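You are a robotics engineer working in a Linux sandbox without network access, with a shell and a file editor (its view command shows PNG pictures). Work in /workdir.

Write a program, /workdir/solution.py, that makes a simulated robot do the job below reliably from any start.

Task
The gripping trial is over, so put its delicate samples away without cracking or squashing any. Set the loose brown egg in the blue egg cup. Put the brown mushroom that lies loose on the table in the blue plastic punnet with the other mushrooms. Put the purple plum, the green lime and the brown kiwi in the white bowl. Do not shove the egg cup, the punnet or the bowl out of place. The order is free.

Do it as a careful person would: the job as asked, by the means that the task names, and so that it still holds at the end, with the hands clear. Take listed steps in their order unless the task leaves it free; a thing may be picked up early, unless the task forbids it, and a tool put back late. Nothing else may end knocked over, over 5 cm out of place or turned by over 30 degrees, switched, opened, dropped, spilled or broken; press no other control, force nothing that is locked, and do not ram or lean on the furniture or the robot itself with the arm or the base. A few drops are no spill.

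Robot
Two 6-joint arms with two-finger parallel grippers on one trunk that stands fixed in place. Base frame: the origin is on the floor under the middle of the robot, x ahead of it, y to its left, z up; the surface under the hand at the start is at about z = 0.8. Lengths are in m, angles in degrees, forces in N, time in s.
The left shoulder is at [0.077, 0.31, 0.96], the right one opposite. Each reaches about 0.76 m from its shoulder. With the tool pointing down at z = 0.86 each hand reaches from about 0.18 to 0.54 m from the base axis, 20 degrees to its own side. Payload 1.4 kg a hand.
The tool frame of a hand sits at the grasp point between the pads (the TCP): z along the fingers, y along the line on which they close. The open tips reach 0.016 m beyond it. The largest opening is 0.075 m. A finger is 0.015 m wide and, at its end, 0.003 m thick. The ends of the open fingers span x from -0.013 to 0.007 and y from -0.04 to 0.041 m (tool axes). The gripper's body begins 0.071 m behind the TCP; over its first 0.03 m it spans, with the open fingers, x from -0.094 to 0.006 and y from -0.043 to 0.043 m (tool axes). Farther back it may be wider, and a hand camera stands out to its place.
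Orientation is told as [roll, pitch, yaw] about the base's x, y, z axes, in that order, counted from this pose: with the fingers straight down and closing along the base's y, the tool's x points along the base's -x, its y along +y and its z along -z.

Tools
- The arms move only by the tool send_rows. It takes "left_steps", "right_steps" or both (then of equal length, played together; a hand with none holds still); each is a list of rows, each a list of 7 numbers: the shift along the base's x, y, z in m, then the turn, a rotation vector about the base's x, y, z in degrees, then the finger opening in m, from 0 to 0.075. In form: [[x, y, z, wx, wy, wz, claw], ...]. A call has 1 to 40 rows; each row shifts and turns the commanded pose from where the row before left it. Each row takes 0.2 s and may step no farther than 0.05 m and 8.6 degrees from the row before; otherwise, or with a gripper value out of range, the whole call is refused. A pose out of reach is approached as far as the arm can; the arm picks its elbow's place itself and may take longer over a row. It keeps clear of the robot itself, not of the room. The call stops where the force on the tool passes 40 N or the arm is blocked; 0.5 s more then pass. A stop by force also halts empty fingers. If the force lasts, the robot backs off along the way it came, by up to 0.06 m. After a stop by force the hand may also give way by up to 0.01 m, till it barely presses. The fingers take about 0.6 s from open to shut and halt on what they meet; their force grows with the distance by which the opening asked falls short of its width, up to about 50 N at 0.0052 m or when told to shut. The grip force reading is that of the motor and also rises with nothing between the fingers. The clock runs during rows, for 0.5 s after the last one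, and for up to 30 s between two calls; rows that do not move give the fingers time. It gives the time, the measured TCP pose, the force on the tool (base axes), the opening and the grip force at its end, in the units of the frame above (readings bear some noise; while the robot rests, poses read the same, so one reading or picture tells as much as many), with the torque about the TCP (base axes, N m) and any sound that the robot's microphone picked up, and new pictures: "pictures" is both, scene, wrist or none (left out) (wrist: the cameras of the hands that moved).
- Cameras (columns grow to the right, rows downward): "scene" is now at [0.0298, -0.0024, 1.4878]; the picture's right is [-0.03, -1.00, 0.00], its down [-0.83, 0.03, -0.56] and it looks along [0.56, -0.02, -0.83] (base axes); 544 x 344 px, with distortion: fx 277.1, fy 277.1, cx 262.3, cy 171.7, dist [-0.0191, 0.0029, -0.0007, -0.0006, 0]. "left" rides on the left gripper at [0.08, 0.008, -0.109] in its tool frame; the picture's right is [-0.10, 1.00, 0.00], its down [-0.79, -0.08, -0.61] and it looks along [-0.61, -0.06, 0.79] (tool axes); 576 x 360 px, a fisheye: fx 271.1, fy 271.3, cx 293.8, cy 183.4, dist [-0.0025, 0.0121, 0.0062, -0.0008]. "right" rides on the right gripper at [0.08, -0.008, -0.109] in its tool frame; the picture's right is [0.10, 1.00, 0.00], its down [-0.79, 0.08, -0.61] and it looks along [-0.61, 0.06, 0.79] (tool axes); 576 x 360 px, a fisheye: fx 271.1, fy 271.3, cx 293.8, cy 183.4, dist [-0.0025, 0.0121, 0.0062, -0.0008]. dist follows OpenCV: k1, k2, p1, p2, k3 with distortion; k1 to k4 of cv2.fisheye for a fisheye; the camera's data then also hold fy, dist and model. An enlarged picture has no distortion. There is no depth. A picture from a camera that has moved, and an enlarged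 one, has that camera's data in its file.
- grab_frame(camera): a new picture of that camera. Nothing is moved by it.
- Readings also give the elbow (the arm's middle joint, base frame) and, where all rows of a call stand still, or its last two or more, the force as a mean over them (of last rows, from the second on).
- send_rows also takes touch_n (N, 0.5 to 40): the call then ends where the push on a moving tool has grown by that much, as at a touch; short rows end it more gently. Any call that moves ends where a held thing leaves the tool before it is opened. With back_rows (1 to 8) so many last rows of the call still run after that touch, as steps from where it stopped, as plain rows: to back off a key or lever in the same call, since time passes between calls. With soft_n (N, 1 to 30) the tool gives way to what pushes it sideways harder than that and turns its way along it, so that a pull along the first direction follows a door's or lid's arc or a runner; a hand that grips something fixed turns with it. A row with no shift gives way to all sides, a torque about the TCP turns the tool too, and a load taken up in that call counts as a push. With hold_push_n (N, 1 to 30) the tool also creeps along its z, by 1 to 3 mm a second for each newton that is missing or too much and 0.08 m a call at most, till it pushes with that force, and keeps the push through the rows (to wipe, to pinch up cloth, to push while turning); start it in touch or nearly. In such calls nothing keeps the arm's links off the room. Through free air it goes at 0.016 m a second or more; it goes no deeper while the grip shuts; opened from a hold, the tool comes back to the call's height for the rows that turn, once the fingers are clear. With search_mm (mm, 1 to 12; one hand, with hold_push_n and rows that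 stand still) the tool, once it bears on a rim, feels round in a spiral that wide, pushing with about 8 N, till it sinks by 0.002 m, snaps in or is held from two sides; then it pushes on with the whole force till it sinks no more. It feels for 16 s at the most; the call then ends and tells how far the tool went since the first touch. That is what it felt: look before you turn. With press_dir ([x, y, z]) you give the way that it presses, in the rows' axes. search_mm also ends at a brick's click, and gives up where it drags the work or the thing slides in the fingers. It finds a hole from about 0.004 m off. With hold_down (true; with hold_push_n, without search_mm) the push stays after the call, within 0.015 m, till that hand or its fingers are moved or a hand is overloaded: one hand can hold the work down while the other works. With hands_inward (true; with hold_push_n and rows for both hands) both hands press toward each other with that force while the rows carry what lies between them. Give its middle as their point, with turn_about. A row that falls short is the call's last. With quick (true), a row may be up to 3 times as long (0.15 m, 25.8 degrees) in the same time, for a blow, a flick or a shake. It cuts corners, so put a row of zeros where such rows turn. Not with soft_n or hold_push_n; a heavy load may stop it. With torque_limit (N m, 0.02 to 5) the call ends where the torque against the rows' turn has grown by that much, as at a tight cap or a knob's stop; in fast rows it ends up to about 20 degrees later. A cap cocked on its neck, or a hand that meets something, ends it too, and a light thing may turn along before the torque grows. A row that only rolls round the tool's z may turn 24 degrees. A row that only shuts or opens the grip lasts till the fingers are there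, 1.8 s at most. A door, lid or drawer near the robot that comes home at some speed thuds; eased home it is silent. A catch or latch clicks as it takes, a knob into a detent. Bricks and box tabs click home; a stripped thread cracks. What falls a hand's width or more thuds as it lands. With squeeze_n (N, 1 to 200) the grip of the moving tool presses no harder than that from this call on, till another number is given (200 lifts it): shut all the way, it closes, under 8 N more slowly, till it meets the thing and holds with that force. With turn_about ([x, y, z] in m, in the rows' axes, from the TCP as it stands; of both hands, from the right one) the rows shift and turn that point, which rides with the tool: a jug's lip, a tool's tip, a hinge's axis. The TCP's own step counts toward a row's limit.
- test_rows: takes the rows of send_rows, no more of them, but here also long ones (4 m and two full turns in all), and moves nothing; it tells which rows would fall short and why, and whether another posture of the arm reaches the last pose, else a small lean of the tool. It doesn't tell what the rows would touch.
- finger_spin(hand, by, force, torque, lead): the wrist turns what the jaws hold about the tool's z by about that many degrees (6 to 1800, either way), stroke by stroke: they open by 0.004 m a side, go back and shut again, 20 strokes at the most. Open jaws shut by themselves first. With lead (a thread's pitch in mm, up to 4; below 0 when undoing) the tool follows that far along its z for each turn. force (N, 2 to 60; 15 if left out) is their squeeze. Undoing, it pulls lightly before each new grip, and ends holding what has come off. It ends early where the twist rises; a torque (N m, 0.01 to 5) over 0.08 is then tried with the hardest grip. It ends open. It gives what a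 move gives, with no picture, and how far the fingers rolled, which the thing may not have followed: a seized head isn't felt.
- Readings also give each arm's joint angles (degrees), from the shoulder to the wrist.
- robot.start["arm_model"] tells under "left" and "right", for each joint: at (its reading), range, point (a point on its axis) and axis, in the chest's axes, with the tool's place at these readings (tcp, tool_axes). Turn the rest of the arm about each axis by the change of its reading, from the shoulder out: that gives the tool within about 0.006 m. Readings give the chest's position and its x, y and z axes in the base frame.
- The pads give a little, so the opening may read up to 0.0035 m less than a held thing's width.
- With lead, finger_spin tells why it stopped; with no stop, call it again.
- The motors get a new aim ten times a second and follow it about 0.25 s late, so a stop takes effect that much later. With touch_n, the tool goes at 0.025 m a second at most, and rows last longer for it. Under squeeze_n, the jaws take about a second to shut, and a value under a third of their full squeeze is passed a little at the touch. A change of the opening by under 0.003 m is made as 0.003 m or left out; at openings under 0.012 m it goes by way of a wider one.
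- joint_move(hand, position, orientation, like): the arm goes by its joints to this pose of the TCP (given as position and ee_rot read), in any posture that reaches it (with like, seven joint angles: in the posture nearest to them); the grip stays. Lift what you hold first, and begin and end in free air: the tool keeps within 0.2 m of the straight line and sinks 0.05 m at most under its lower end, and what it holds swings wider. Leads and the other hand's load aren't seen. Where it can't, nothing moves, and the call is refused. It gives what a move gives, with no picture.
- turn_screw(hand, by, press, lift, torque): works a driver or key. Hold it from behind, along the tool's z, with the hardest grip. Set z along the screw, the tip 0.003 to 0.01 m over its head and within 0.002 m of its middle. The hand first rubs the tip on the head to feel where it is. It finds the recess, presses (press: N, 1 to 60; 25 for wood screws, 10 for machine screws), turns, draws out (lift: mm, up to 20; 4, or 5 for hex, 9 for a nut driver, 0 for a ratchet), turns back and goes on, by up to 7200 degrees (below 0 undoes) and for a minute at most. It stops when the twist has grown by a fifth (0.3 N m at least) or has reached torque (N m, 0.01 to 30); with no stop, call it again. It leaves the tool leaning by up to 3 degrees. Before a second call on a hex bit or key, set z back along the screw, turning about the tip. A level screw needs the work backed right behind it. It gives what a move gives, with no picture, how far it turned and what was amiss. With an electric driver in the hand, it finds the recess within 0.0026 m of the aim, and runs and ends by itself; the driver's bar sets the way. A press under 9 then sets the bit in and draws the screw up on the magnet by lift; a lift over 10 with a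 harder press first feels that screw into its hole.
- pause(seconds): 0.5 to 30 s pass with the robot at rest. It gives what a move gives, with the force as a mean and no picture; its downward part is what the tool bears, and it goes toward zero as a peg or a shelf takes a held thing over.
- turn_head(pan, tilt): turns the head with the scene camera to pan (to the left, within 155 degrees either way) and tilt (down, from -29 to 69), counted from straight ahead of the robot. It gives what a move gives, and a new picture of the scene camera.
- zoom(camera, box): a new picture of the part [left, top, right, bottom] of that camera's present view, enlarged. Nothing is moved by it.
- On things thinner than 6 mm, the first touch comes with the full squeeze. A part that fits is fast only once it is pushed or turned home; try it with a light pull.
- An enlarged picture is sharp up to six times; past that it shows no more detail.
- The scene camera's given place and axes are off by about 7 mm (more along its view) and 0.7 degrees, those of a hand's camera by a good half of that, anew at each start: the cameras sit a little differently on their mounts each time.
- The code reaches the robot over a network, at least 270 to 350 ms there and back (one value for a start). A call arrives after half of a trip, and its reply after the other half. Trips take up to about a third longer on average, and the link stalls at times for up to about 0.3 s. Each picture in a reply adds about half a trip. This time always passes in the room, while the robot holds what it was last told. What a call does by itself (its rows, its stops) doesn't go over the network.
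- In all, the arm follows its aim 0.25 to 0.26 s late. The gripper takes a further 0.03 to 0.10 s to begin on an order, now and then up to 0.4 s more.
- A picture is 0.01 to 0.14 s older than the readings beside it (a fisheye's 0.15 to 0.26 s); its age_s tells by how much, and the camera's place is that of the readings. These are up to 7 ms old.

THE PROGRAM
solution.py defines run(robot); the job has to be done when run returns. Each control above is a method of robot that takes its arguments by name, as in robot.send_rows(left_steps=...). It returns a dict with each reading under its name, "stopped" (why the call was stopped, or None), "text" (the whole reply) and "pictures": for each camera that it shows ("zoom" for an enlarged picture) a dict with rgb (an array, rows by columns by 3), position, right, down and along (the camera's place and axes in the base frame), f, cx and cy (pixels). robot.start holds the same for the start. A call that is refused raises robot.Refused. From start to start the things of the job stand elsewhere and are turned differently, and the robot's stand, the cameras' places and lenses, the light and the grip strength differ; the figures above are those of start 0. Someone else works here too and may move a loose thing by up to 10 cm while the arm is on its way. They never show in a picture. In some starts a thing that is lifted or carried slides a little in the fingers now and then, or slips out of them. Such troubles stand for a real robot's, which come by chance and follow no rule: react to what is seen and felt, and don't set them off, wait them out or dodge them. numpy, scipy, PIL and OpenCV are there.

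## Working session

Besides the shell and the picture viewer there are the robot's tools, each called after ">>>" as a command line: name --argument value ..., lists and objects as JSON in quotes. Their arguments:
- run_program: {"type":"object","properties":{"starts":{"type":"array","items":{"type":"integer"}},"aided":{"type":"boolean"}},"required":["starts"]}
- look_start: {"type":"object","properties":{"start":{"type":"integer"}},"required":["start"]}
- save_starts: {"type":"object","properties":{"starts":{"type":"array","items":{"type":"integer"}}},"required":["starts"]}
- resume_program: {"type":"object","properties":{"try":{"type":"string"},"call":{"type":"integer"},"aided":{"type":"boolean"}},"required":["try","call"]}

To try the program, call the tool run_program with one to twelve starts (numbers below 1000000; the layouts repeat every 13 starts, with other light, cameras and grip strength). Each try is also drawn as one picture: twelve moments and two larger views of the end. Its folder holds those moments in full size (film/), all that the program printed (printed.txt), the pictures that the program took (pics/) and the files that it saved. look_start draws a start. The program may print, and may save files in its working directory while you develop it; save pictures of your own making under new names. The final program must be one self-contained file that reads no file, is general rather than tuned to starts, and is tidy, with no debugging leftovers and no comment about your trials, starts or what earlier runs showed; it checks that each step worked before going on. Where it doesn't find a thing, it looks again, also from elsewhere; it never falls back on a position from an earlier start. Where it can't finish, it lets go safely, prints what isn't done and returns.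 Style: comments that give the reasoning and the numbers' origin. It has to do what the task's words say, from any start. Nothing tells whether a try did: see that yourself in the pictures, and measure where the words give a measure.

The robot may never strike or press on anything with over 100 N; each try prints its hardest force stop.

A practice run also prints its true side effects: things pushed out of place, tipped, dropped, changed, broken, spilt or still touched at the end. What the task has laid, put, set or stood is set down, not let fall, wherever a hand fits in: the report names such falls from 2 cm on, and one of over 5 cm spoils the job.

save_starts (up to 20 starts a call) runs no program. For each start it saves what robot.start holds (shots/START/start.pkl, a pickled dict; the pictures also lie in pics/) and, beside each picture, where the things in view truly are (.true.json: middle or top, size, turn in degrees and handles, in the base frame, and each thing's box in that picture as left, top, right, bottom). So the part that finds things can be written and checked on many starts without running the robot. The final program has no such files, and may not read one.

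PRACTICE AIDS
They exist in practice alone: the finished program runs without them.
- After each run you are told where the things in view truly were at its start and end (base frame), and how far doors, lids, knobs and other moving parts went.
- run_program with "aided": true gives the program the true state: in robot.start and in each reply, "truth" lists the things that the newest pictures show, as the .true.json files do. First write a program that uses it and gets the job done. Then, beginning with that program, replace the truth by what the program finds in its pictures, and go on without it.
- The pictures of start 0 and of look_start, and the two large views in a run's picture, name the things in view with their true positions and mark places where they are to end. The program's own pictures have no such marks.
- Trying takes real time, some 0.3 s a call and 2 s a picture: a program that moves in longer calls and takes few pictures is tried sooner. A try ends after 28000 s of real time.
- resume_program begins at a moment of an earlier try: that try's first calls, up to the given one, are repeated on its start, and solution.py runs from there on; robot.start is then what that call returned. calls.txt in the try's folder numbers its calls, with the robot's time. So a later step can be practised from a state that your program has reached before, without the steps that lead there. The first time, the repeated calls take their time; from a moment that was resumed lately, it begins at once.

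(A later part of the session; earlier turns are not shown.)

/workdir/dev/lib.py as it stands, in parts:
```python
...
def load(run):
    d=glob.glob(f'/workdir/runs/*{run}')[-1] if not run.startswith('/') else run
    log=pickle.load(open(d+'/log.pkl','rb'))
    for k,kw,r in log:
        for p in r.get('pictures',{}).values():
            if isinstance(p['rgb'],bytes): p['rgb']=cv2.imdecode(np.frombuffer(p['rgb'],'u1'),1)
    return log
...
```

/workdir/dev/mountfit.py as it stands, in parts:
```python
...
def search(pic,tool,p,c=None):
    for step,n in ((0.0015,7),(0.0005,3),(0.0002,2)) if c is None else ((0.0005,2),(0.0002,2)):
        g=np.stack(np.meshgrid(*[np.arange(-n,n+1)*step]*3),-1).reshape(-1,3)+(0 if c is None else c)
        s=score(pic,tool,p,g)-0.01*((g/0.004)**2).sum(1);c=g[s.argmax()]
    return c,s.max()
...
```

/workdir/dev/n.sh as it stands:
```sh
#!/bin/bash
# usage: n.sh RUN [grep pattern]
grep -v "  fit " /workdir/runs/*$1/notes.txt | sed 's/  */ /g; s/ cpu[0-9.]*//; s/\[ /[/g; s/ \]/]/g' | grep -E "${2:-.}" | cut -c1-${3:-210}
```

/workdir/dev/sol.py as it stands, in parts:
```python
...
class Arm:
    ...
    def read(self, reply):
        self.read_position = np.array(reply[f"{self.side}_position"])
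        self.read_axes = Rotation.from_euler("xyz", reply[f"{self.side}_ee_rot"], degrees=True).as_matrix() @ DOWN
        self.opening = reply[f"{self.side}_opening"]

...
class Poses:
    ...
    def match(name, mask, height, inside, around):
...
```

```bash
cd /workdir/dev; ./n.sh 019_start73 "egg" 230 | head -40; cat wd4.py; cat dr.py
```

```text
#16 inspect egg cup head 0
#16 t=11 SURVEY done [] {'punnet': 5, 'bowl': 0, 'egg cup': 0}
 egg cup [635. 295. 800.] h0/d-0 err[-4. -7. 0.]
 egg [479.6 416.9 820.7] h151/d10 err[-5.4 -5.1 0.7]
#39 t=65 SURVEY done ['kiwi'] {'punnet': 5, 'bowl': 1, 'egg cup': 0}
 egg cup [635. 300. 800.] h0/d-0 err[-4. -2. 0.]
#66 t=118 SURVEY done ['kiwi', 'lime'] {'punnet': 5, 'bowl': 2, 'egg cup': 0}
#92 t=163 SURVEY done ['kiwi', 'lime', 'plum'] {'punnet': 5, 'bowl': 3, 'egg cup': 0}
#117 t=214 SURVEY done ['kiwi', 'lime', 'mushroom', 'plum'] {'punnet': 6, 'bowl': 3, 'egg cup': 0}
 cost left egg 11.7
 cost right egg inf
#121 t=220 look left egg at[445.3 450.4 932.4][-15. -5. 2.] shift[-4.4 -5.9 -1.6] twist[-1.8 -0.6 1.8] h159/d1 err[-7.6 1.5 -0.2]
#125 t=224 look left egg at[448.1 446.6 931.5][-17. -6. 2.] shift[-4.9 -4.4 -1.8] twist[-1.7 -0.6 1.9] h159/d2 err[-4.2 -5.2 1.]
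#129 t=228 look left egg at[445.5 442.9 925.][-18. -7. 1.] shift[-4.4 -5.1 -1.7] twist[-1.6 -0.7 1.9] h159/d2 err[-4.8 -3.8 -0.1]
#133 t=231 look left egg at[443.5 441.7 922.1][-18. -7. 1.] shift[-4.8 -5. -1.9] twist[-1.6 -0.6 1.9] h160/d2 err[-3.7 -4.3 0.9]
#137 t=235 look left egg at[442.7 439.5 923.6][-19. -7. 1.] shift[-4.6 -5.2 -1.9] twist[-1.4 -0.6 1.9] h160/d2 err[-4. -4.3 0.6]
#141 t=239 look left egg at[442.7 439.3 923.7][-19. -7. 1.] shift[-4.4 -5.2 -1.9] twist[-1.4 -0.6 1.9] h160/d2 err[-4.1 -4.4 0.4]
#142 ! approach the hand does not come to rest at the egg
#142 ! take the hand does not come to rest at the egg
 !! step the hand does not come to rest at the egg
#146 t=248 SURVEY done ['kiwi', 'lime', 'mushroom', 'plum'] {'punnet': 6, 'bowl': 3, 'egg cup': 0}
 cost left egg 11.3
 cost right egg inf
#150 t=255 look left egg at[447.3 432.6 925.1][-31. 47. -1.] shift[-10.5 -4.1 -1.] twist[-2.6 -1. 0.8] h161/d2 err[-1.5 -0.9 0.9]
#154 t=260 look left egg at[486.5 421.8 856.3][-25. 44. -1.] shift[-7.5 -2.3 -0.7] twist[-2.6 0.1 0.7] h161/d3 err[-8.4 -3.7 0.1]
#155 t=265 ARRIVED egg at[476.3 416.6 819.7][-20. 45. -0.]
#158 TOOK egg opening 0.0411 held [-1.6 0. -1.7]
#162 t=285 look left egg cup at[615.3 348.8 938.9][119. -43. 0.] shift[-1.4 -1.5 2.3] twist[-1.6 0.8 1.] h0/d-0 err[-3.5 -7.2 0.] held[-1.7 0.8 -2.7] err[-3.9 -5.9 0.7]
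#165 t=289 look left egg cup at[639.1 288.8 890.][120. -49. 1.] shift[-1.8 -2. 1.3] twist[-1.3 1. 0.8] h0/d-0 err[-4.1 -7.5 -0.] held[-1.6 0.7 -2.7] err[-5.1 -6.9 0.6]
#168 t=294 ARRIVED egg cup at[637.9 290.4 878.9][119. -51. -1.]
#175 inspect egg cup head 1 egg[0. 0. 68.5]err[0. 0. 0.5]
#175 t=304 SURVEY done ['egg', 'kiwi', 'lime', 'mushroom', 'plum'] {'punnet': 6, 'bowl': 3, 'egg cup': 1}
 egg cup [630. 295. 800.] h0/d-0 err[-9. -7. 0.]
from lib import *
import re
np.set_printoptions(precision=2)
S=pickle.load(open('wd3.pkl','rb'));REF={}
for l in open('wd2.txt'):
    for h,v in re.findall(r'\| (\w) \[(.*?)\]',l): REF[int(l.split()[0][4:]),h]=np.array(v.split(),float)
class R: pass
D=[];X=[];E=[]
for k,(s,o) in S.items():
    r=R();r.start=s;w0=head(s['pictures']['scene']).wood;w=head(o['pictures']['scene']).wood if o else w0
    D.append(abs(w-w0)[1:].max())
    if D[-1]>.03: print(k,'head start/overview',w0,w,s['head pan, tilt'])
    for h in('left','right'):
        a=Arm(r,h,w).wood;X.append((a-w)[1:])
        if (k,h[0]) in REF:
            E.append(abs(a[1:]-REF[k,h[0]]).max())
            if E[-1]>.04: print(k,h,a,REF[k,h[0]])
        if abs(X[-1]).max()>.09: print(k,h,'far from head',a,w)
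print(np.percentile(X,[0,5,50,95,100],axis=0).T,np.percentile(E,[50,90,100]))
import glob,re,pickle,sys,numpy as np
from collections import defaultdict
NM={"egg":'egg',"brown mushroom":'mushroom',"plum":'plum',"lime":'lime',"kiwi":'kiwi'}
D=defaultdict(list);Z=defaultdict(list)
for d in sorted(glob.glob('/workdir/runs/*')):
    if not sys.argv[1]<=d.split('/')[-1][:3]<=sys.argv[2]: continue
    try: log=pickle.load(open(d+'/log.pkl','rb'));txt=open(d+'/notes.txt').read()
    except: continue
    took={int(a):b for a,b in re.findall(r'#(\d+) TOOK (\w+)',txt)}
    def z(n,name):
        return next((t['centre'][2] for t in log[n][2].get('truth') or [] if NM.get(t['name'])==name),None)
    for n,where in re.findall(r'#(\d+) t=\d+ ARRIVED (bowl|punnet|egg cup|None)',txt):
        n=int(n);name=took[max(t for t in took if t<n)]
        a=z(n+1,name);b=z(n+3,name)
        if a and b: D[name if where!='None' else 'table'].append(round((a-b)*1000))
    for name,h in re.findall(r'TOOK (\w+) opening [\d.]+ held \[(.*?)\]',txt): Z[name].append(np.array(h.split(),float))
for k,v in D.items(): print(k,'drop',sorted(v),'held x,z',np.mean(Z[k],0)[[0,2]].round(1) if k in Z else '')
```

```bash
cd /workdir/dev; cat lib.py replay.py | head -80; python - <<'E'
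import pickle,numpy as np
np.set_printoptions(precision=3,suppress=True,linewidth=200)
L=pickle.load(open('/workdir/runs/019_start73/log.pkl','rb'))
for n in (118,122,126):
    k,kw,r=L[n]
    print(n,k,np.sum(kw.get('left_steps',[[0]]),0),len(kw.get('left_steps',[])),r.get('left_joint angles'),r['stopped']);print(r['text'][:600])
print(L[0][2]['arm_model']['left']['range'])
E
```

```text
import glob,pickle,json,sys,time
src=''.join(open(f).read() for f in sorted(glob.glob('/workdir/src/[a-y]_*.py')))
open('/workdir/dev/sol.py','w').write(src)
sys.path.insert(0,'/workdir/dev')
from sol import *
np.set_printoptions(precision=1,suppress=True,linewidth=170)
def tool_of(r,h): return np.array(r[h+'_position']),Rotation.from_euler('xyz',r[h+'_ee_rot'],degrees=True).as_matrix()@DOWN,r[h+'_opening']
def draw(im,pic,pts,col,hull=True):
    px=pic.pixels(pts)
    if hull: cv2.polylines(im,[cv2.convexHull((px*8).round().astype('i4'))],True,col,1,cv2.LINE_AA,3)
    else:
        for p in px: cv2.circle(im,tuple(int(v) for v in p.round()),1,col,-1)
def sheet(ims,cols,w,path='/workdir/dev/m1.png'):
    ims=[cv2.resize(i,(w,int(w*i.shape[0]/i.shape[1])),interpolation=cv2.INTER_AREA) for i in ims]
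    rows=[]
    for i in range(0,len(ims),cols):
        r=ims[i:i+cols];h=max(a.shape[0] for a in r)
        r=[np.pad(a,((0,h-a.shape[0]),(0,0),(0,0))) for a in r]+[np.zeros((h,w,3),'u1')]*(cols-len(r));rows.append(np.hstack(r))
    cv2.imwrite(path,np.vstack(rows))
def load(run):
    d=glob.glob(f'/workdir/runs/*{run}')[-1] if not run.startswith('/') else run
    log=pickle.load(open(d+'/log.pkl','rb'))
    for k,kw,r in log:
        for p in r.get('pictures',{}).values():
            if isinstance(p['rgb'],bytes): p['rgb']=cv2.imdecode(np.frombuffer(p['rgb'],'u1'),1)
    return log
def pics(log,ns,cols=3,w=480):
    ims=[]
    for n in ns:
        for p in log[n][2].get('pictures',{}).values():
            im=p['rgb'][...,::-1].copy();cv2.putText(im,str(n),(5,20),0,.7,(0,255,0),2);ims.append(im)
    sheet(ims,cols,w)
NM={"egg":EGG,"egg cup":CUP,"brown mushroom":MUSHROOM,"mushroom punnet":PUNNET,"plum":PLUM,"cereal bowl":BOWL,"lime":LIME,"kiwi":KIWI}
def true_things(th):
    W={}
    for t in th:
        if t['name'] in NM:
            n=NM[t['name']];p=np.array(t['centre'])
            if n in VESSELS: p[2]=TABLE
            if n==MUSHROOM and t.get('tilt',0)<25: p[2]+=0.0048
            W[n]=Thing(n,p)
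    return W
class FakeRobot:
    def __init__(s,log): s.start=log[0][2]
def views(run):
    """yield (n, camera, Picture, arm, truth things, wide picture)"""
    log=load(run);arms={h:Arm(FakeRobot(log),h) for h in('left','right')};W={};wide=None
    for n,(k,kw,r) in enumerate(log):
        if 'left_position' in r:
            for a in arms.values(): a.read(r)
        W={**W,**true_things(r.get('truth') or [])}
        if n and r.get('pictures'):
            cam=kw.get('camera','scene');arm=arms.get(cam);d=list(r['pictures'].values())[0]
            yield n,cam,k=='zoom',d,arm,W
def head(d): return Picture(d,WOOD,doubt=ANY_LIGHT)
import sys,os,pickle,glob,cv2,numpy as np,importlib.util,shutil
spec=importlib.util.spec_from_file_location('S',sys.argv[1]);S=importlib.util.module_from_spec(spec);sys.modules['S']=S;spec.loader.exec_module(S)
d=glob.glob(f'/workdir/runs/*{sys.argv[2]}')[-1];log=pickle.load(open(d+'/log.pkl','rb'))
for k,kw,r in log:
    for p in r.get('pictures',{}).values():
        if isinstance(p['rgb'],bytes): p['rgb']=cv2.imdecode(np.frombuffer(p['rgb'],'u1'),1)
class R:
    start=log[0][2];n=0
    class Refused(Exception): pass
    def __getattr__(s,k):
        def call(**kw):
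            s.n+=1;assert log[s.n][0]==k,(s.n,k,log[s.n][0]);return log[s.n][2]
        return call
os.makedirs('/tmp/rp'+sys.argv[2],exist_ok=True);os.chdir('/tmp/rp'+sys.argv[2]);S.run(R());shutil.copy('states.pkl',d)
118 send_rows [  0.215  -0.206  -0.062  -3.502  24.233 -84.571   1.35 ] 18 [-16.1, 49.0, 0.0, 46.9, 87.6, 96.4, -32.8] None
time: 220.1
left_position: [0.4497, 0.4563, 0.934]
left_ee_rot: [3.5, 6.4, -16.7]
left_ft_force: [-0.1, 0.6, 0.8]
left_moment: [-0.04, 0.01, 0.01]
left_opening: 0.0749
left_grasp_force: 0.1
left_joint angles: [-16.1, 49.0, 0.0, 46.9, 87.6, 96.4, -32.8]
left_elbow: [0.2711, 0.361, 1.1328]
left hand out of reach, approached as far as the arm can: row 14 (row 14: joint 4 at its end (1 is at the shoulder); short by 0.011 m and 3.0 degrees)
right_position: [0.2575, -0.6188, 0.9811]
right_ee_rot: [0.0, -11.7, -54.6]
right_ft_force: [0.9, -1.4, 0.3]
right_moment: [-0.04, 0.03, -0.03]
right_opening: 0
122 send_rows [  0.034  -0.028  -0.066   0.053   3.667 -14.015   0.578] 9 [-15.1, 49.5, 0.0, 46.2, 88.1, 96.6, -34.0] None
time: 223.8
left_position: [0.453, 0.451, 0.9333]
left_ee_rot: [3.4, 6.8, -19.0]
left_ft_force: [-6.8, -0.9, -1.3]
left_moment: [-0.04, 0.0, 0.03]
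left_opening: 0.0629
left_grasp_force: 0.0
left_joint angles: [-15.1, 49.5, 0.0, 46.2, 88.1, 96.6, -34.0]
left_elbow: [0.2729, 0.3569, 1.1308]
left hand out of reach, approached as far as the arm can: row 3 (row 3: joint 4 at its end (1 is at the shoulder); short by 0.011 m and 3.0 degrees)
right_position: [0.2575, -0.6187, 0.9812]
right_ee_rot: [0.0, -11.7, -54.6]
right_ft_force: [0.8, -1.6, 0.5]
right_moment: [-0.04, 0.0, 0.01]
right_opening: 0.07
126 send_rows [  0.03   -0.032  -0.077  -0.671   6.151 -11.803   0.578] 9 [-14.8, 49.6, 0.0, 47.8, 87.6, 96.6, -34.1] None
time: 227.6
left_position: [0.4499, 0.448, 0.9267]
left_ee_rot: [2.7, 7.8, -19.4]
left_ft_force: [-4.5, -1.3, -1.3]
left_moment: [-0.03, 0.03, 0.02]
left_opening: 0.0629
left_grasp_force: 0.1
left_joint angles: [-14.8, 49.6, 0.0, 47.8, 87.6, 96.6, -34.1]
left_elbow: [0.2742, 0.3559, 1.131]
left hand out of reach, approached as far as the arm can: row 2 (row 2: joint 4 at its end (1 is at the shoulder); short by 0.009 m and 2.0 degrees)
right_position: [0.2575, -0.6187, 0.9812]
right_ee_rot: [0.0, -11.7, -54.6]
right_ft_force: [2.1, -0.9, -0.4]
right_moment: [-0.03, 0.04, -0.03]
right_opening: 
[[-148.0, 173.0], [-88.0, 118.0], [0.0, 0.0], [2.0, 175.0], [-88.0, 88.0], [2.0, 178.0], [-118.0, 118.0]]
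```

```bash
cd /workdir/dev; cat > oor.py <<'E'
import pickle,glob,re,sys,numpy as np
np.set_printoptions(precision=3,suppress=True,linewidth=200)
tot=0
for d in sorted(glob.glob('/workdir/runs/*')):
    if not sys.argv[1]<=d.split('/')[-1][:3]<=sys.argv[2]: continue
    try: L=pickle.load(open(d+'/log.pkl','rb'));txt=open(d+'/notes.txt').read()
    except: continue
    tot+=1;t0=0
    for n,(k,kw,r) in enumerate(L):
        m=re.search(r'(\w+) hand out of reach.*',r.get('text',''))
        if m:
            st=np.array(kw[m[1]+'_steps'])
            nx=[l for l in txt.split('\n') if re.match(r'#\d+',l) and int(re.match(r'#(\d+)',l)[1])>=n][:1]
            print(d.split('/')[-1],n,len(st),'rows dt %.1f'%(r['time']-t0),m[0].split('can: ')[-1][:110].replace('(1 is at the shoulder)',''),'|',' '.join(nx[0].split()[2:6]) if nx else '')
        t0=r.get('time',t0)
print(tot)
E
python oor.py 012 019
```

```text
013_start15 165 15 rows dt 3.6 row 14 (row 14: joint 4 at its end ; short by 0.005 m and 0.0 degrees) | egg opening 0.0422 held
013_start15 166 2 rows dt 1.4 row 2 (row 2: joint 4 at its end ; short by 0.007 m and 0.0 degrees) | look left egg cup
013_start17 87 3 rows dt 2.1 row 1 (row 1: joint 4 at its end ; short by 0.009 m and 0.0 degrees) | look right bowl cpu0.6
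013_start17 88 40 rows dt 5.8 row 24 (row 24: joint 4 at its end ; short by 0.006 m and 4.0 degrees) | look right bowl cpu0.6
013_start17 92 18 rows dt 5.5 row 11 (row 11: joint 4 at its end ; short by 0.006 m and 4.0 degrees) | look right bowl cpu0.6
013_start17 95 8 rows dt 4.5 row 5 (row 5: joint 4 at its end ; short by 0.006 m and 4.0 degrees) | look right bowl cpu0.9
013_start17 103 2 rows dt 1.3 row 2 (row 2: joint 4 at its end ; short by 0.01 m and 1.0 degrees) | look right bowl cpu0.9
013_start18 118 14 rows dt 6.2 row 12 (row 12: joint 4 at its end ; short by 0.011 m and 2.0 degrees) | look left egg cpu0.8
013_start20 106 15 rows dt 3.3 row 12 (row 12: joint 4 at its end ; short by 0.005 m and 0.0 degrees) | mushroom opening 0.0465 held
013_start20 107 3 rows dt 2.1 row 2 (row 2: joint 4 at its end ; short by 0.006 m and 0.0 degrees) | look left punnet cpu0.4
013_start21 118 17 rows dt 6.7 row 14 (row 14: joint 4 at its end ; short by 0.01 m and 2.0 degrees) | look left egg cpu0.7
013_start21 122 7 rows dt 4.7 row 3 (row 3: joint 4 at its end ; short by 0.012 m and 4.0 degrees) | look left egg cpu1.0
013_start21 126 6 rows dt 4.3 row 2 (row 2: joint 4 at its end ; short by 0.011 m and 3.0 degrees) | look left egg cpu0.9
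013_start21 130 6 rows dt 4.3 row 2 (row 2: joint 4 at its end ; short by 0.011 m and 3.0 degrees) | look left egg cpu0.9
013_start21 134 5 rows dt 4.6 row 2 (row 2: joint 4 at its end ; short by 0.015 m and 4.0 degrees) | look left egg cpu0.9
013_start21 145 14 rows dt 3.1 row 11 (row 11: joint 4 at its end ; short by 0.009 m and 0.0 degrees) | egg opening 0.0413 held
013_start21 146 3 rows dt 1.5 row 2 (row 2: joint 4 at its end ; short by 0.009 m and 0.0 degrees) | look left egg cup
014_start22 129 32 rows dt 4.5 row 17 (row 17: joint 4 at its end ; short by 0.003 m and 2.0 degrees) | look left egg cup
014_start41 132 16 rows dt 3.8 row 15 (row 15: joint 4 at its end ; short by 0.005 m and 0.0 degrees) | egg opening 0.0426 held
014_start41 133 2 rows dt 1.3 row 2 (row 2: joint 4 at its end ; short by 0.005 m and 0.0 degrees) | egg opening 0.0426 held
014_start41 134 2 rows dt 1.2 row 2 (row 2: joint 4 at its end ; short by 0.005 m and 0.0 degrees) | egg opening 0.0426 held
014_start44 116 14 rows dt 5.6 row 13 (row 13: joint 4 at its end ; short by 0.014 m and 2.0 degrees) | look left egg cpu0.7
014_start44 132 2 rows dt 1.2 row 2 (row 2: joint 4 at its end ; short by 0.004 m and 1.0 degrees) | egg opening 0.0416 held
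014_start46 104 14 rows dt 3.3 row 12 (row 12: joint 4 at its end ; short by 0.019 m and 1.0 degrees) | mushroom opening 0.0451 held
014_start46 105 4 rows dt 1.6 row 4 (row 4: joint 4 at its end ; short by 0.005 m and 0.0 degrees) | mushroom opening 0.0451 held
014_start46 106 2 rows dt 1.3 row 2 (row 2: joint 4 at its end ; short by 0.006 m and 0.0 degrees) | mushroom opening 0.0451 held
014_start46 107 2 rows dt 1.9 row 2 (row 2: joint 4 at its end ; short by 0.007 m and 0.0 degrees) | look left punnet cpu0.5
014_start47 150 7 rows dt 4.0 row 3 (row 3: joint 4 at its end ; short by 0.006 m and 2.0 degrees) | look left egg cpu0.8
014_start47 162 15 rows dt 3.0 row 11 (row 11: joint 4 at its end ; short by 0.01 m and 0.0 degrees) | egg opening 0.0413 held
014_start47 163 4 rows dt 1.4 row 3 (row 3: joint 4 at its end ; short by 0.01 m and 0.0 degrees) | egg opening 0.0413 held
014_start47 164 3 rows dt 1.2 row 2 (row 2: joint 4 at its end ; short by 0.011 m and 0.0 degrees) | egg opening 0.0413 held
014_start47 165 4 rows dt 1.4 row 2 (row 2: joint 4 at its end ; short by 0.003 m and 1.0 degrees) | look left egg cup
014_start47 166 4 rows dt 1.2 row 2 (row 2: joint 4 at its end ; short by 0.005 m and 1.0 degrees) | look left egg cup
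014_start47 167 4 rows dt 1.2 row 2 (row 2: joint 4 at its end ; short by 0.005 m and 1.0 degrees) | look left egg cup
017_start60 127 18 rows dt 6.0 row 15 (row 15: joint 4 at its end ; short by 0.009 m and 2.0 degrees) | look left egg cpu0.5
017_start60 131 7 rows dt 4.0 row 2 (row 2: joint 4 at its end ; short by 0.01 m and 1.0 degrees) | look left egg cpu0.7
017_start60 143 16 rows dt 3.3 row 12 (row 12: joint 4 at its end ; short by 0.009 m and 0.0 degrees) | egg opening 0.0414 held
017_start60 144 4 rows dt 1.3 row 2 (row 2: joint 4 at its end ; short by 0.009 m and 0.0 degrees) | egg opening 0.0414 held
017_start60 145 5 rows dt 1.7 row 4 (row 4: joint 4 at its end ; short by 0.008 m and 0.0 degrees) | egg opening 0.0414 held
017_start60 146 3 rows dt 1.5 row 2 (row 2: joint 4 at its end ; short by 0.008 m and 0.0 degrees) | look left egg cup
017_start60 147 3 rows dt 1.4 row 2 (row 2: joint 4 at its end ; short by 0.01 m and 0.0 degrees) | look left egg cup
017_start60 148 3 rows dt 1.2 row 2 (row 2: joint 4 at its end ; short by 0.008 m and 0.0 degrees) | look left egg cup
017_start70 118 14 rows dt 5.7 row 13 (row 13: joint 4 at its end ; short by 0.007 m and 1.0 degrees) | look left egg cpu0.7
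017_start70 122 7 rows dt 4.0 row 3 (row 3: joint 4 at its end ; short by 0.007 m and 2.0 degrees) | look left egg cpu0.7
017_start70 134 16 rows dt 3.8 row 14 (row 14: joint 4 at its end ; short by 0.004 m and 0.0 degrees) | egg opening 0.0418 held
018_start2 146 16 rows dt 3.7 row 14 (row 14: joint 4 at its end ; short by 0.008 m and 0.0 degrees) | egg opening 0.0424 held
018_start2 147 3 rows dt 1.3 row 2 (row 2: joint 4 at its end ; short by 0.007 m and 0.0 degrees) | egg opening 0.0424 held
018_start2 148 2 rows dt 1.3 row 2 (row 2: joint 4 at its end ; short by 0.008 m and 0.0 degrees) | egg opening 0.0424 held
018_start8 137 18 rows dt 6.6 row 18 (row 18: joint 4 at its end ; short by 0.004 m and 1.0 degrees) | look left egg cpu0.6
018_start8 148 15 rows dt 3.3 row 12 (row 12: joint 4 at its end ; short by 0.01 m and 0.0 degrees) | egg opening 0.041 held
018_start8 149 3 rows dt 1.3 row 2 (row 2: joint 4 at its end ; short by 0.011 m and 0.0 degrees) | egg opening 0.041 held
019_start23 135 34 rows dt 8.7 row 25 (row 25: joint 4 at its end ; short by 0.022 m and 6.0 degrees) | look the egg is
019_start23 141 35 rows dt 7.7 row 26 (row 26: joint 4 at its end ; short by 0.011 m and 3.0 degrees) | look the egg is
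019_start23 166 19 rows dt 5.6 row 16 (row 16: joint 4 at its end ; short by 0.011 m and 1.0 degrees) | look the egg is
019_start23 173 19 rows dt 7.0 row 19 (row 19: joint 4 at its end ; short by 0.004 m and 1.0 degrees) | look left egg cpu0.7
019_start23 188 16 rows dt 3.0 row 11 (row 11: joint 4 at its end ; short by 0.007 m and 1.0 degrees) | egg opening 0.0418 held
019_start23 189 7 rows dt 1.5 row 3 (row 3: joint 4 at its end ; short by 0.004 m and 1.0 degrees) | egg opening 0.0418 held
019_start23 190 7 rows dt 1.5 row 3 (row 3: joint 4 at its end ; short by 0.005 m and 1.0 degrees) | egg opening 0.0418 held
019_start23 191 8 rows dt 2.0 row 5 (row 5: joint 4 at its end ; short by 0.01 m and 0.0 degrees) | look left egg cup
019_start23 192 7 rows dt 1.8 row 5 (row 5: joint 4 at its end ; short by 0.018 m and 1.0 degrees) | look left egg cup
019_start23 193 6 rows dt 1.4 row 3 (row 3: joint 4 at its end ; short by 0.004 m and 1.0 degrees) | look left egg cup
019_start72 106 16 rows dt 3.8 row 15 (row 15: joint 4 at its end ; short by 0.005 m and 0.0 degrees) | mushroom opening 0.0466 held
019_start73 118 18 rows dt 5.9 row 14 (row 14: joint 4 at its end ; short by 0.011 m and 3.0 degrees) | look left egg cpu0.7
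019_start73 122 9 rows dt 3.7 row 3 (row 3: joint 4 at its end ; short by 0.011 m and 3.0 degrees) | look left egg cpu0.9
019_start73 126 9 rows dt 3.8 row 2 (row 2: joint 4 at its end ; short by 0.009 m and 2.0 degrees) | look left egg cpu0.8
019_start73 130 8 rows dt 3.8 row 2 (row 2: joint 4 at its end ; short by 0.009 m and 2.0 degrees) | look left egg cpu0.8
019_start73 134 8 rows dt 3.8 row 2 (row 2: joint 4 at its end ; short by 0.01 m and 2.0 degrees) | look left egg cpu0.8
019_start73 138 8 rows dt 3.8 row 1 (row 1: joint 4 at its end ; short by 0.003 m and 0.0 degrees) | look left egg cpu0.8
019_start73 142 8 rows dt 3.8 row 2 (row 2: joint 4 at its end ; short by 0.01 m and 2.0 degrees) | approach the hand does
59
```

```bash
cd /workdir/dev; python dr.py 014 014; echo; python dr.py 017 017; echo; python dr.py 019 019; cat plan.py bw2.py; for r in 27 72 75; do ./n.sh 019_start$r "ARRIVED bowl|release|inspect bowl|TOOK (kiwi|lime|plum)" 200 | head -13; done
```

```text
kiwi drop [6, 6, 7, 8, 8, 9, 9, 10, 11, 11, 14, 15] held x,z [-4.4  2.8]
lime drop [4, 6, 7, 9, 10, 10, 14, 15, 15, 20, 21, 24] held x,z [-4.3  1.9]
plum drop [7, 7, 13, 14, 15, 17, 17, 18, 25, 26, 27, 31] held x,z [-4.7  1.8]
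mushroom drop [2, 3, 4, 5, 6, 7, 9, 10, 11, 11, 12, 13] held x,z [-3.3  1.7]
egg drop [3, 6, 6, 9, 9, 10, 10, 10, 12, 13, 14, 19] held x,z [-2.   4.7]

kiwi drop [4, 7, 8, 8, 9, 9, 11, 12, 12, 13, 14, 16] held x,z [-4.   3.2]
lime drop [1, 4, 9, 9, 9, 10, 11, 11, 12, 13, 14, 20] held x,z [-3.1  2.3]
plum drop [9, 11, 11, 13, 13, 13, 16, 18, 20, 22, 30, 32] held x,z [-5.1  1.1]
mushroom drop [2, 3, 4, 5, 5, 5, 5, 7, 8, 11, 12] held x,z [-4.   1.4]
egg drop [2, 3, 7, 7, 8, 9, 11, 11, 14, 14, 15] held x,z [-2.6  5.5]

kiwi drop [5, 9, 9, 9, 11, 12, 14, 16, 19, 22, 28, 34] held x,z [-5.  -1.3]
lime drop [6, 6, 7, 9, 10, 12, 13, 15, 17, 22, 28, 33] held x,z [-5.8 -3.7]
plum drop [4, 8, 11, 13, 18, 21, 21, 26, 27, 27, 32, 33] held x,z [-6.7 -2.8]
mushroom drop [5, 8, 9, 10, 11, 12, 15, 17, 18, 19, 22] held x,z [-5.3 -3. ]
egg drop [7, 10, 10, 10, 11, 11, 14, 15, 15, 15, 16, 20] held x,z [-1.1  1.9]
from lib import *
class R0:
    def __init__(s,k): s.start=pickle.load(open(f'/workdir/shots/{k}/start.pkl','rb'))
    def turn_head(s,**k): return s.start
def hpr(R):
    e = Rotation.from_matrix(R @ DOWN.T).as_euler('ZXY', degrees=True); return np.array([e[0], -e[2], e[1]]).round(0).astype(int)
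def truth(k):
    W={}
    for j in (k%13,k%13+13,k%13+26):
      for t in json.load(open(f'/workdir/shots/{j}/pics/000_scene.true.json'))['things']:
        if t['name'] in NM and NM[t['name']] not in W:
            T=list(true_things([t]).values())[0];n=T.name;h=d=0
            if n==EGG: h,d=t['yaw']-90,t['tilt']-90
            elif 'corners' in t:
                c=np.array(t['corners']);e=max(c[1]-c[0],c[2]-c[1],key=np.linalg.norm);h=np.degrees(np.arctan2(e[1],e[0]));d=90*(n==PLUM)
            T.axes=Rotation.from_euler('ZY',[h,d],degrees=True).as_matrix();W[n]=T
    return W
FILL=[Thing(FILLING,np.array([x,y,19])/1000) for x,y in((-22,63),(20,35),(-25,-61),(5,-25),(42,-30))]
def job_of(k):
    job=Job(R0(k));job.things=truth(k);job.contents={PUNNET:list(FILL),BOWL:[],CUP:[]};return job
if __name__=='__main__':
  for k in range(13):
    job=job_of(k);s=f'{k}'
    for name in HOME:
        if name not in job.things or HOME[name] not in job.things: s+=f' {name}?';continue
        t0=time.process_time();c=[job.cost_with(a,name) for a in job.arms];dt=time.process_time()-t0;arm=job.arms[np.argmin(c)];s+=f' | {name[:4]} {arm.side[0]}{min(c):.0f}'
        if not np.isfinite(min(c)): s+=f' g{min(job.grasps(a,name).least() for a in job.arms):.0f}';continue
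        P,A=job.grasps(arm,name).best('');held=job.things.pop(name).into(P,A)
        if job.placings(arm,held).least()>60: s+=" REGRASP";continue
        P2,A2=job.placings(arm,held).best("");t=held.out_of(P2,A2).into(job.things[HOME[name]].position,np.eye(3));job.contents[HOME[name]].append(t)
        s+=f' z{held.waist()[2]*1000:.0f} {hpr(A) if name==EGG else hpr(A)[1]}>{hpr(A2) if name==EGG else hpr(A2)[1]} {t.waist()[2]*1000:.0f}'
    print(s,f'{dt:.1f}s')
  a=job.arms[0]
  for x,h,p in((.42,0,20),(.52,-55,35)): print(a.slack(np.array([x,.28,1.0]),orientations([h],[p])[0]))
  print(a.slack(np.array([.26,.62,.98]),orientations([55],[12])[0]))
from plan import *
def sim(k,dx):
    job=job_of(k);job.contents[BOWL]=[];s=f'{k}+{dx}';H=[];job.things[BOWL].position=job.things[BOWL].position+[dx,0,0];job.things[PUNNET].position=job.things[PUNNET].position+[dx,0,0]
    for i,name in enumerate((KIWI,LIME,PLUM,MUSHROOM)):
        c=[job.cost_with(a,name) for a in job.arms];arm=job.arms[np.argmin(c)]
        P,A=job.grasps(arm,name).best('');held=job.things.pop(name).into(P,A)
        try: P2,A2=job.placings(arm,held).best('')
        except Setback: s+=' | NONE';continue
        t=held.out_of(P2,A2).into(job.things[HOME[name]].position,np.eye(3));p=t.position.copy()
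        if i==0: t.position=np.r_[p[:2]*min(1,.019/(length(p[:2])+1e-9)),.034];t.axes=turn(np.arctan2(t.axes[1,0],t.axes[0,0])*UP)
        elif i<3:
            T=Terrain([Thing(BOWL,TABLE*UP)]+[x.out_of(TABLE*UP,np.eye(3)) for x in job.contents[BOWL]],TABLE*UP);g=grid(.046,.046,.002);g=g[length(g)<.047]
            z=np.arange(.03,.1,.001);rest=z[(T.distance(g[:,None]+(z+TABLE)[:,None]*UP)>=.0235).argmax(1)]
            j=(rest+.3*length(g[:,:2]-p[:2])).argmin();t.position=np.r_[g[j,:2],rest[j]]
        job.contents[HOME[name]].append(t)
        s+=f' | {arm.side[0]}{hpr(A2)[:2]} s{arm.slack(P2,A2):.0f} {(p*1000).round().astype(int)}>{t.position[2]*1000:.0f}'
    print(s,'d=%.0f'%(1000*length((job.things[BOWL].position-job.arms[1].kinematics.base)[:2])))
for dx in(0,.02,.04,.06,.08): sim(1,dx)
#15 inspect bowl head 0
#28 TOOK kiwi opening 0.0489 held [-5.7 0. 0.2]
#32 t=49 ARRIVED bowl at[664.1 -106.2 855.1][18. 43. 0.]
 release [668. -105.8 857.5] h16/d-27 err[19. 14.2 -1.5] true [649. -120. 859.] None
#39 inspect bowl hand 1 kiwi[-14.8 -5.8 33.]err[-7.8 -1.8 2.]
#54 TOOK lime opening 0.0448 held [-6. 0. -0.5]
#58 t=96 ARRIVED bowl at[722.5 -81.9 866.5][18. 60. -0.]
 release [725.5 -80.4 871.8] h28/d-32 err[18.5 16.6 -1.2] true [707. -97. 873.] None
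#65 inspect bowl hand 2 kiwi[-10. -5.4 33.6]err[-2. -1.4 2.6] lime[40.5 19.1 61.4]err[3.5 2.1 -2.6]
#83 TOOK plum opening 0.047 held [-7. 0. -2.3]
#87 t=145 ARRIVED bowl at[654.6 -81.6 878.4][-12. 52. 0.]
 release [659.9 -82.4 885.2] h52/d70 err[20.9 12.6 -0.8] true [639. -95. 886.] None
#94 inspect bowl hand 3 kiwi[-18.5 -3.8 34.8]err[-10.5 5.2 3.8] lime[91.8 13.1 42.]err[56.8 -5.9 -19.] plum[-29.1 33.9 61.5]err[-15.1 -1.1 7.5]
#15 inspect bowl head 0
#28 TOOK kiwi opening 0.0492 held [-6.7 0. -0.4]
#33 t=49 ARRIVED bowl at[638.3 -25.2 858.8][25. 44. 0.]
 release [643.1 -22.9 863.6] h26/d-23 err[-5.9 10.1 -1.4] true [649. -33. 865.] None
#40 inspect bowl hand 1 kiwi[-15.2 -5. 32.9]err[-5.2 -1. 1.9]
#55 TOOK lime opening 0.0459 held [-7.4 0. -3.3]
#59 t=97 ARRIVED bowl at[680.2 27.9 870.6][-11. 60. 0.]
 release [681.5 27.4 877.2] h166/d21 err[4.5 14.4 -0.8] true [677. 13. 878.] None
#66 inspect bowl hand 2 kiwi[-9.2 -7.1 32.7]err[-0.2 0.9 1.7] lime[3.6 37.1 52.4]err[-1.4 -2.9 2.4]
#80 TOOK plum opening 0.0455 held [-6.7 0. -3.9]
#84 t=145 ARRIVED bowl at[648.5 -40.4 870.8][55. 51. 1.]
 release [648.1 -40.6 874.6] h62/d-43 err[4.1 16.4 -2.4] true [644. -57. 877.] None
#91 inspect bowl hand 3 lime[6. 40.8 49.9]err[1. 0.8 -0.1] plum[-3.8 -12.8 58.4]err[21.2 26.2 -14.6] kiwi[-9.2 -7.1 32.7]err[-0.2 0.9 1.7]
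#15 inspect bowl head 0
#28 TOOK kiwi opening 0.0493 held [-4.4 0. -2.7]
#32 t=52 ARRIVED bowl at[693.7 -134.1 845.3][15. 53. 0.]
 release [695.9 -133.7 851.1] h17/d-41 err[-2.1 7.3 -1.9] true [698. -141. 853.] None
#39 inspect bowl hand 1 kiwi[27.6 4.8 36.8]err[1.6 0.8 -0.2]
#53 TOOK lime opening 0.0455 held [-6.5 0. -5.2]
#57 t=99 ARRIVED bowl at[646.2 -145.8 851.4][15. 44. 0.]
 release [646.2 -145.6 859.8] h19/d-33 err[0.2 6.4 -0.2] true [646. -152. 860.] None
#64 inspect bowl hand 2 kiwi[32.8 6.9 40.6]err[6.8 2.9 3.6] lime[-22.3 -6.4 44.8]err[5.7 -0.4 1.8]
#79 TOOK plum opening 0.0473 held [-4.4 0. -1.3]
#84 t=151 ARRIVED bowl at[664.3 -107.2 871.][59. 59. 1.]
 release [665.5 -103.9 875.6] h107/d66 err[-1.5 5.1 -0.4] true [667. -109. 876.] None
#91 inspect bowl hand 3 kiwi[27.9 -1. 36.8]err[0.9 -1. -0.2] lime[-31. -23.6 54.9]err[-4. -11.6 11.9] plum[-6.2 36.6 49.6]err[3.8 2.6 0.6]
```

```bash
cd /workdir/dev; cat sl2.py; python sl2.py 013 019 2>&1 | tail -50
```

```text
import re,glob,sys,numpy as np
np.set_printoptions(precision=1,suppress=True)
for d in sorted(glob.glob('/workdir/runs/*')):
    if d.split('/')[-1][:3]<sys.argv[1]: continue
    try: txt=open(d+'/notes.txt').read()
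    except: continue
    cur=None;seqs=[]
    for l in txt.split('\n'):
        if m:=re.match(r'#(\d+) TOOK (\w+) opening ([\d.]+) held \[(.*?)\]',l): cur=[m[2],int(m[1]),[np.array(m[4].split(),float)]];seqs.append(cur)
        elif (m:=re.search(r' look .* held\[(.*?)\]',l)) and cur: cur[2].append(np.array(m[1].split(),float))
    s=''
    for name,n,h in seqs:
        h=np.array(h)
        s+=f' | {name[:2]} '+' '.join(f'{a:.0f},{b:.0f}' for a,b in np.diff(h[:4,[0,2]],axis=0)+0.0)
    print(d.split('/')[-1].replace('start',''),s.replace('-0,','0,').replace(',-0',',0'))
013_20  | ki 0,1 | li 1,2 | pl 1,-2 | mu -1,2 -1,1 0,1 | eg 0,2 0,0
013_21  | ki 1,0 | li 1,-1 | pl -3,1 | mu -1,2 0,1 | eg 1,0 1,0
013_22  | ki 1,1 | li 0,2 | pl -2,0 | mu -4,3 -1,2 | eg -2,3 0,0
013_23  | ki -2,0 | li 0,0 | pl -4,2 | mu 2,8 -3,3 | eg 0,1 0,0
013_24  | ki 0,0 | li 1,0 | pl -2,1 | mu -1,-1 -2,2 0,1 | mu -2,3 -3,1 | eg 
013_27  | ki 2,0 | li -4,2 | pl -2,3 | mu  | eg -3,-1 0,0 1,1 | eg -3,-4 0,0 | mu 2,2 0,0
013_29  | ki 5,-5 | li 1,-1 | pl -2,-1 | mu 2,3 4,-4 | eg -3,-2 0,0
014_17  | ki 0,1 | li -1,-1 | pl 1,0 | mu 1,2 0,1 | eg -3,-1 -2,1
014_22  | ki 0,2 | li -1,2 | pl -1,0 | mu -2,3 0,2 | eg 2,2 0,0 0,-1
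014_24  | ki 0,0 | li 0,0 | pl -1,1 | mu 2,5 0,2 | eg 4,2 0,-2
014_27  | ki 2,-1 | li 0,1 | pl -2,4 | mu 1,0 1,-1 | eg -2,0 0,0
014_40  | ki 0,0 | li 0,2 | pl -1,2 | mu 0,-1 0,0 | eg 0,0 0,0
014_41  | ki 2,-1 | li 0,2 | pl -3,2 | mu 0,3 4,1 | eg -5,-2 1,1
014_42  | ki 2,-4 | li 0,-1 | pl -2,-1 | mu -1,2 0,2 | eg -2,-2 0,0
014_43  | ki 2,1 | li 3,-2 | pl 0,-1 | eg -2,0 0,1 | mu -2,2 0,2
014_44  | ki -1,1 | li -1,1 | pl -1,3 | mu -1,1 0,1 | eg 3,1 1,0
014_45  | ki -2,0 | li 0,0 | pl 0,0 | mu 0,0 9,-8 -6,4 | eg 1,2 0,0
014_46  | ki 1,0 | li -1,0 | pl -1,0 | mu 3,0 0,0 0,0 | eg 0,1 0,0
014_47  | ki 0,0 | li -3,1 | pl -3,3 | mu 1,1 0,1 | eg -2,-1 0,0
016_59  | ki 2,2 | li 0,1 | pl 0,0 | mu 0,1 0,1 | eg 0,0 0,0
017_60  | ki 1,0 | li 0,0 | pl -2,1 | mu 0,2 0,1 | eg 2,2 0,1
017_61  | ki 1,-1 | li 0,1 | pl 0,1 | mu 0,4 -1,2 | eg 2,4 -1,-1
017_62  | ki -1,1 | li 0,0 | pl -2,2 | mu  | eg -2,0 0,0
017_63  | ki -2,4 | li 2,-2 | pl 0,0 | mu 0,0 0,1 | eg  | eg 3,9 -14,12 -4,7
017_64  | ki 2,3 | li 1,0 | pl -3,2 | mu -1,1 0,1 | eg -2,1 -1,1
017_65  | ki 1,-1 | li 2,-2 | pl -2,2 | mu 2,1 0,0 | eg 0,1 0,0
017_66  | ki 2,0 | li -2,2 | pl -2,4 | mu 2,2 0,0 | eg 2,0 0,0
017_67  | ki 0,1 | li 0,2 | pl -1,2 | mu 1,1 0,0 | eg -2,-1 0,0
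017_68  | ki 4,-3 | li 0,0 | pl -2,-1 | eg 0,0 -1,1 | mu 0,2 0,2
017_69  | ki 1,0 | li 1,-2 | pl 1,4 | mu 2,2 0,0 | eg 1,1 0,1
017_70  | ki -1,0 | li 0,0 | pl -2,4 | mu 0,1 0,0 | eg -1,0 0,0
017_71  | ki -1,0 | li 0,0 | pl 1,1 | mu -1,1 12,-8 -9,4 | eg 1,1 0,0
018_0  | ki 1,1 | li 1,-2 | pl 1,3 | mu -1,0 0,1 | eg -1,-1 0,0
018_2  | ki 0,-2 | li 0,3 | pl -1,4 | mu -1,1 0,1 | eg -2,0 0,0
018_4  | ki 1,1 | li 2,-2 | pl 1,2 | mu -1,3 0,2 | eg 1,0 0,1
018_6  | ki -2,1 | li 1,0 | pl 0,0 | mu 1,2 -1,1 | eg 0,2 0,0
018_7  | ki 1,-2 | li 1,0 | pl -1,0 | mu -2,4 -3,2 | eg -1,2 0,0
018_8  | ki 0,1 | li 3,-1 | pl 0,0 | mu -1,4 -1,3 | eg -2,-1 0,0
019_13  | ki 1,0 | li 2,0 | pl 2,2 | mu -1,2 0,2 | eg -2,1 0,0
019_23  | ki 0,0 | li 0,-2 | pl -3,2 | eg -1,2 0,0
019_27  | ki 1,1 | li 0,1 | pl -2,2 | mu 0,0 0,0 | eg -2,0 -2,-2
019_62  | ki 0,0 | li 1,-1 | pl -1,2 | mu 0,4 -1,2 | eg 0,-1 0,0
019_63  | ki -1,2 | li 4,-1 | pl 0,0 | mu -3,-1 2,5 | eg 0,0 0,0
019_68  | ki -3,-3 | li 0,0 | pl -1,-3 | mu -2,6 -2,4 | eg 3,1 0,0
019_72  | ki 0,1 | li 1,1 | pl 4,1 | mu 0,1 0,1 | eg -1,2 0,0
019_73  | ki 0,1 | li 0,0 | pl -2,2 | mu -2,2 -1,2 | eg 0,-1 0,0
019_74  | ki 0,-1 | li 0,-1 | pl -2,-1 | mu -2,1 0,1 | eg 1,1 0,0
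019_75  | ki -2,1 | li 1,-1 | pl -1,2 | mu -2,3 -1,3 | eg -1,1 0,0
019_76  | ki 0,-1 | li 1,-1 | pl -1,0 | mu 0,2 -2,2 | eg 4,2 -2,3 1,-1
019_77  | ki 0,0 | li 0,1 | pl 0,0 | mu -1,1 -1,1 | eg -1,1 -1,2
```

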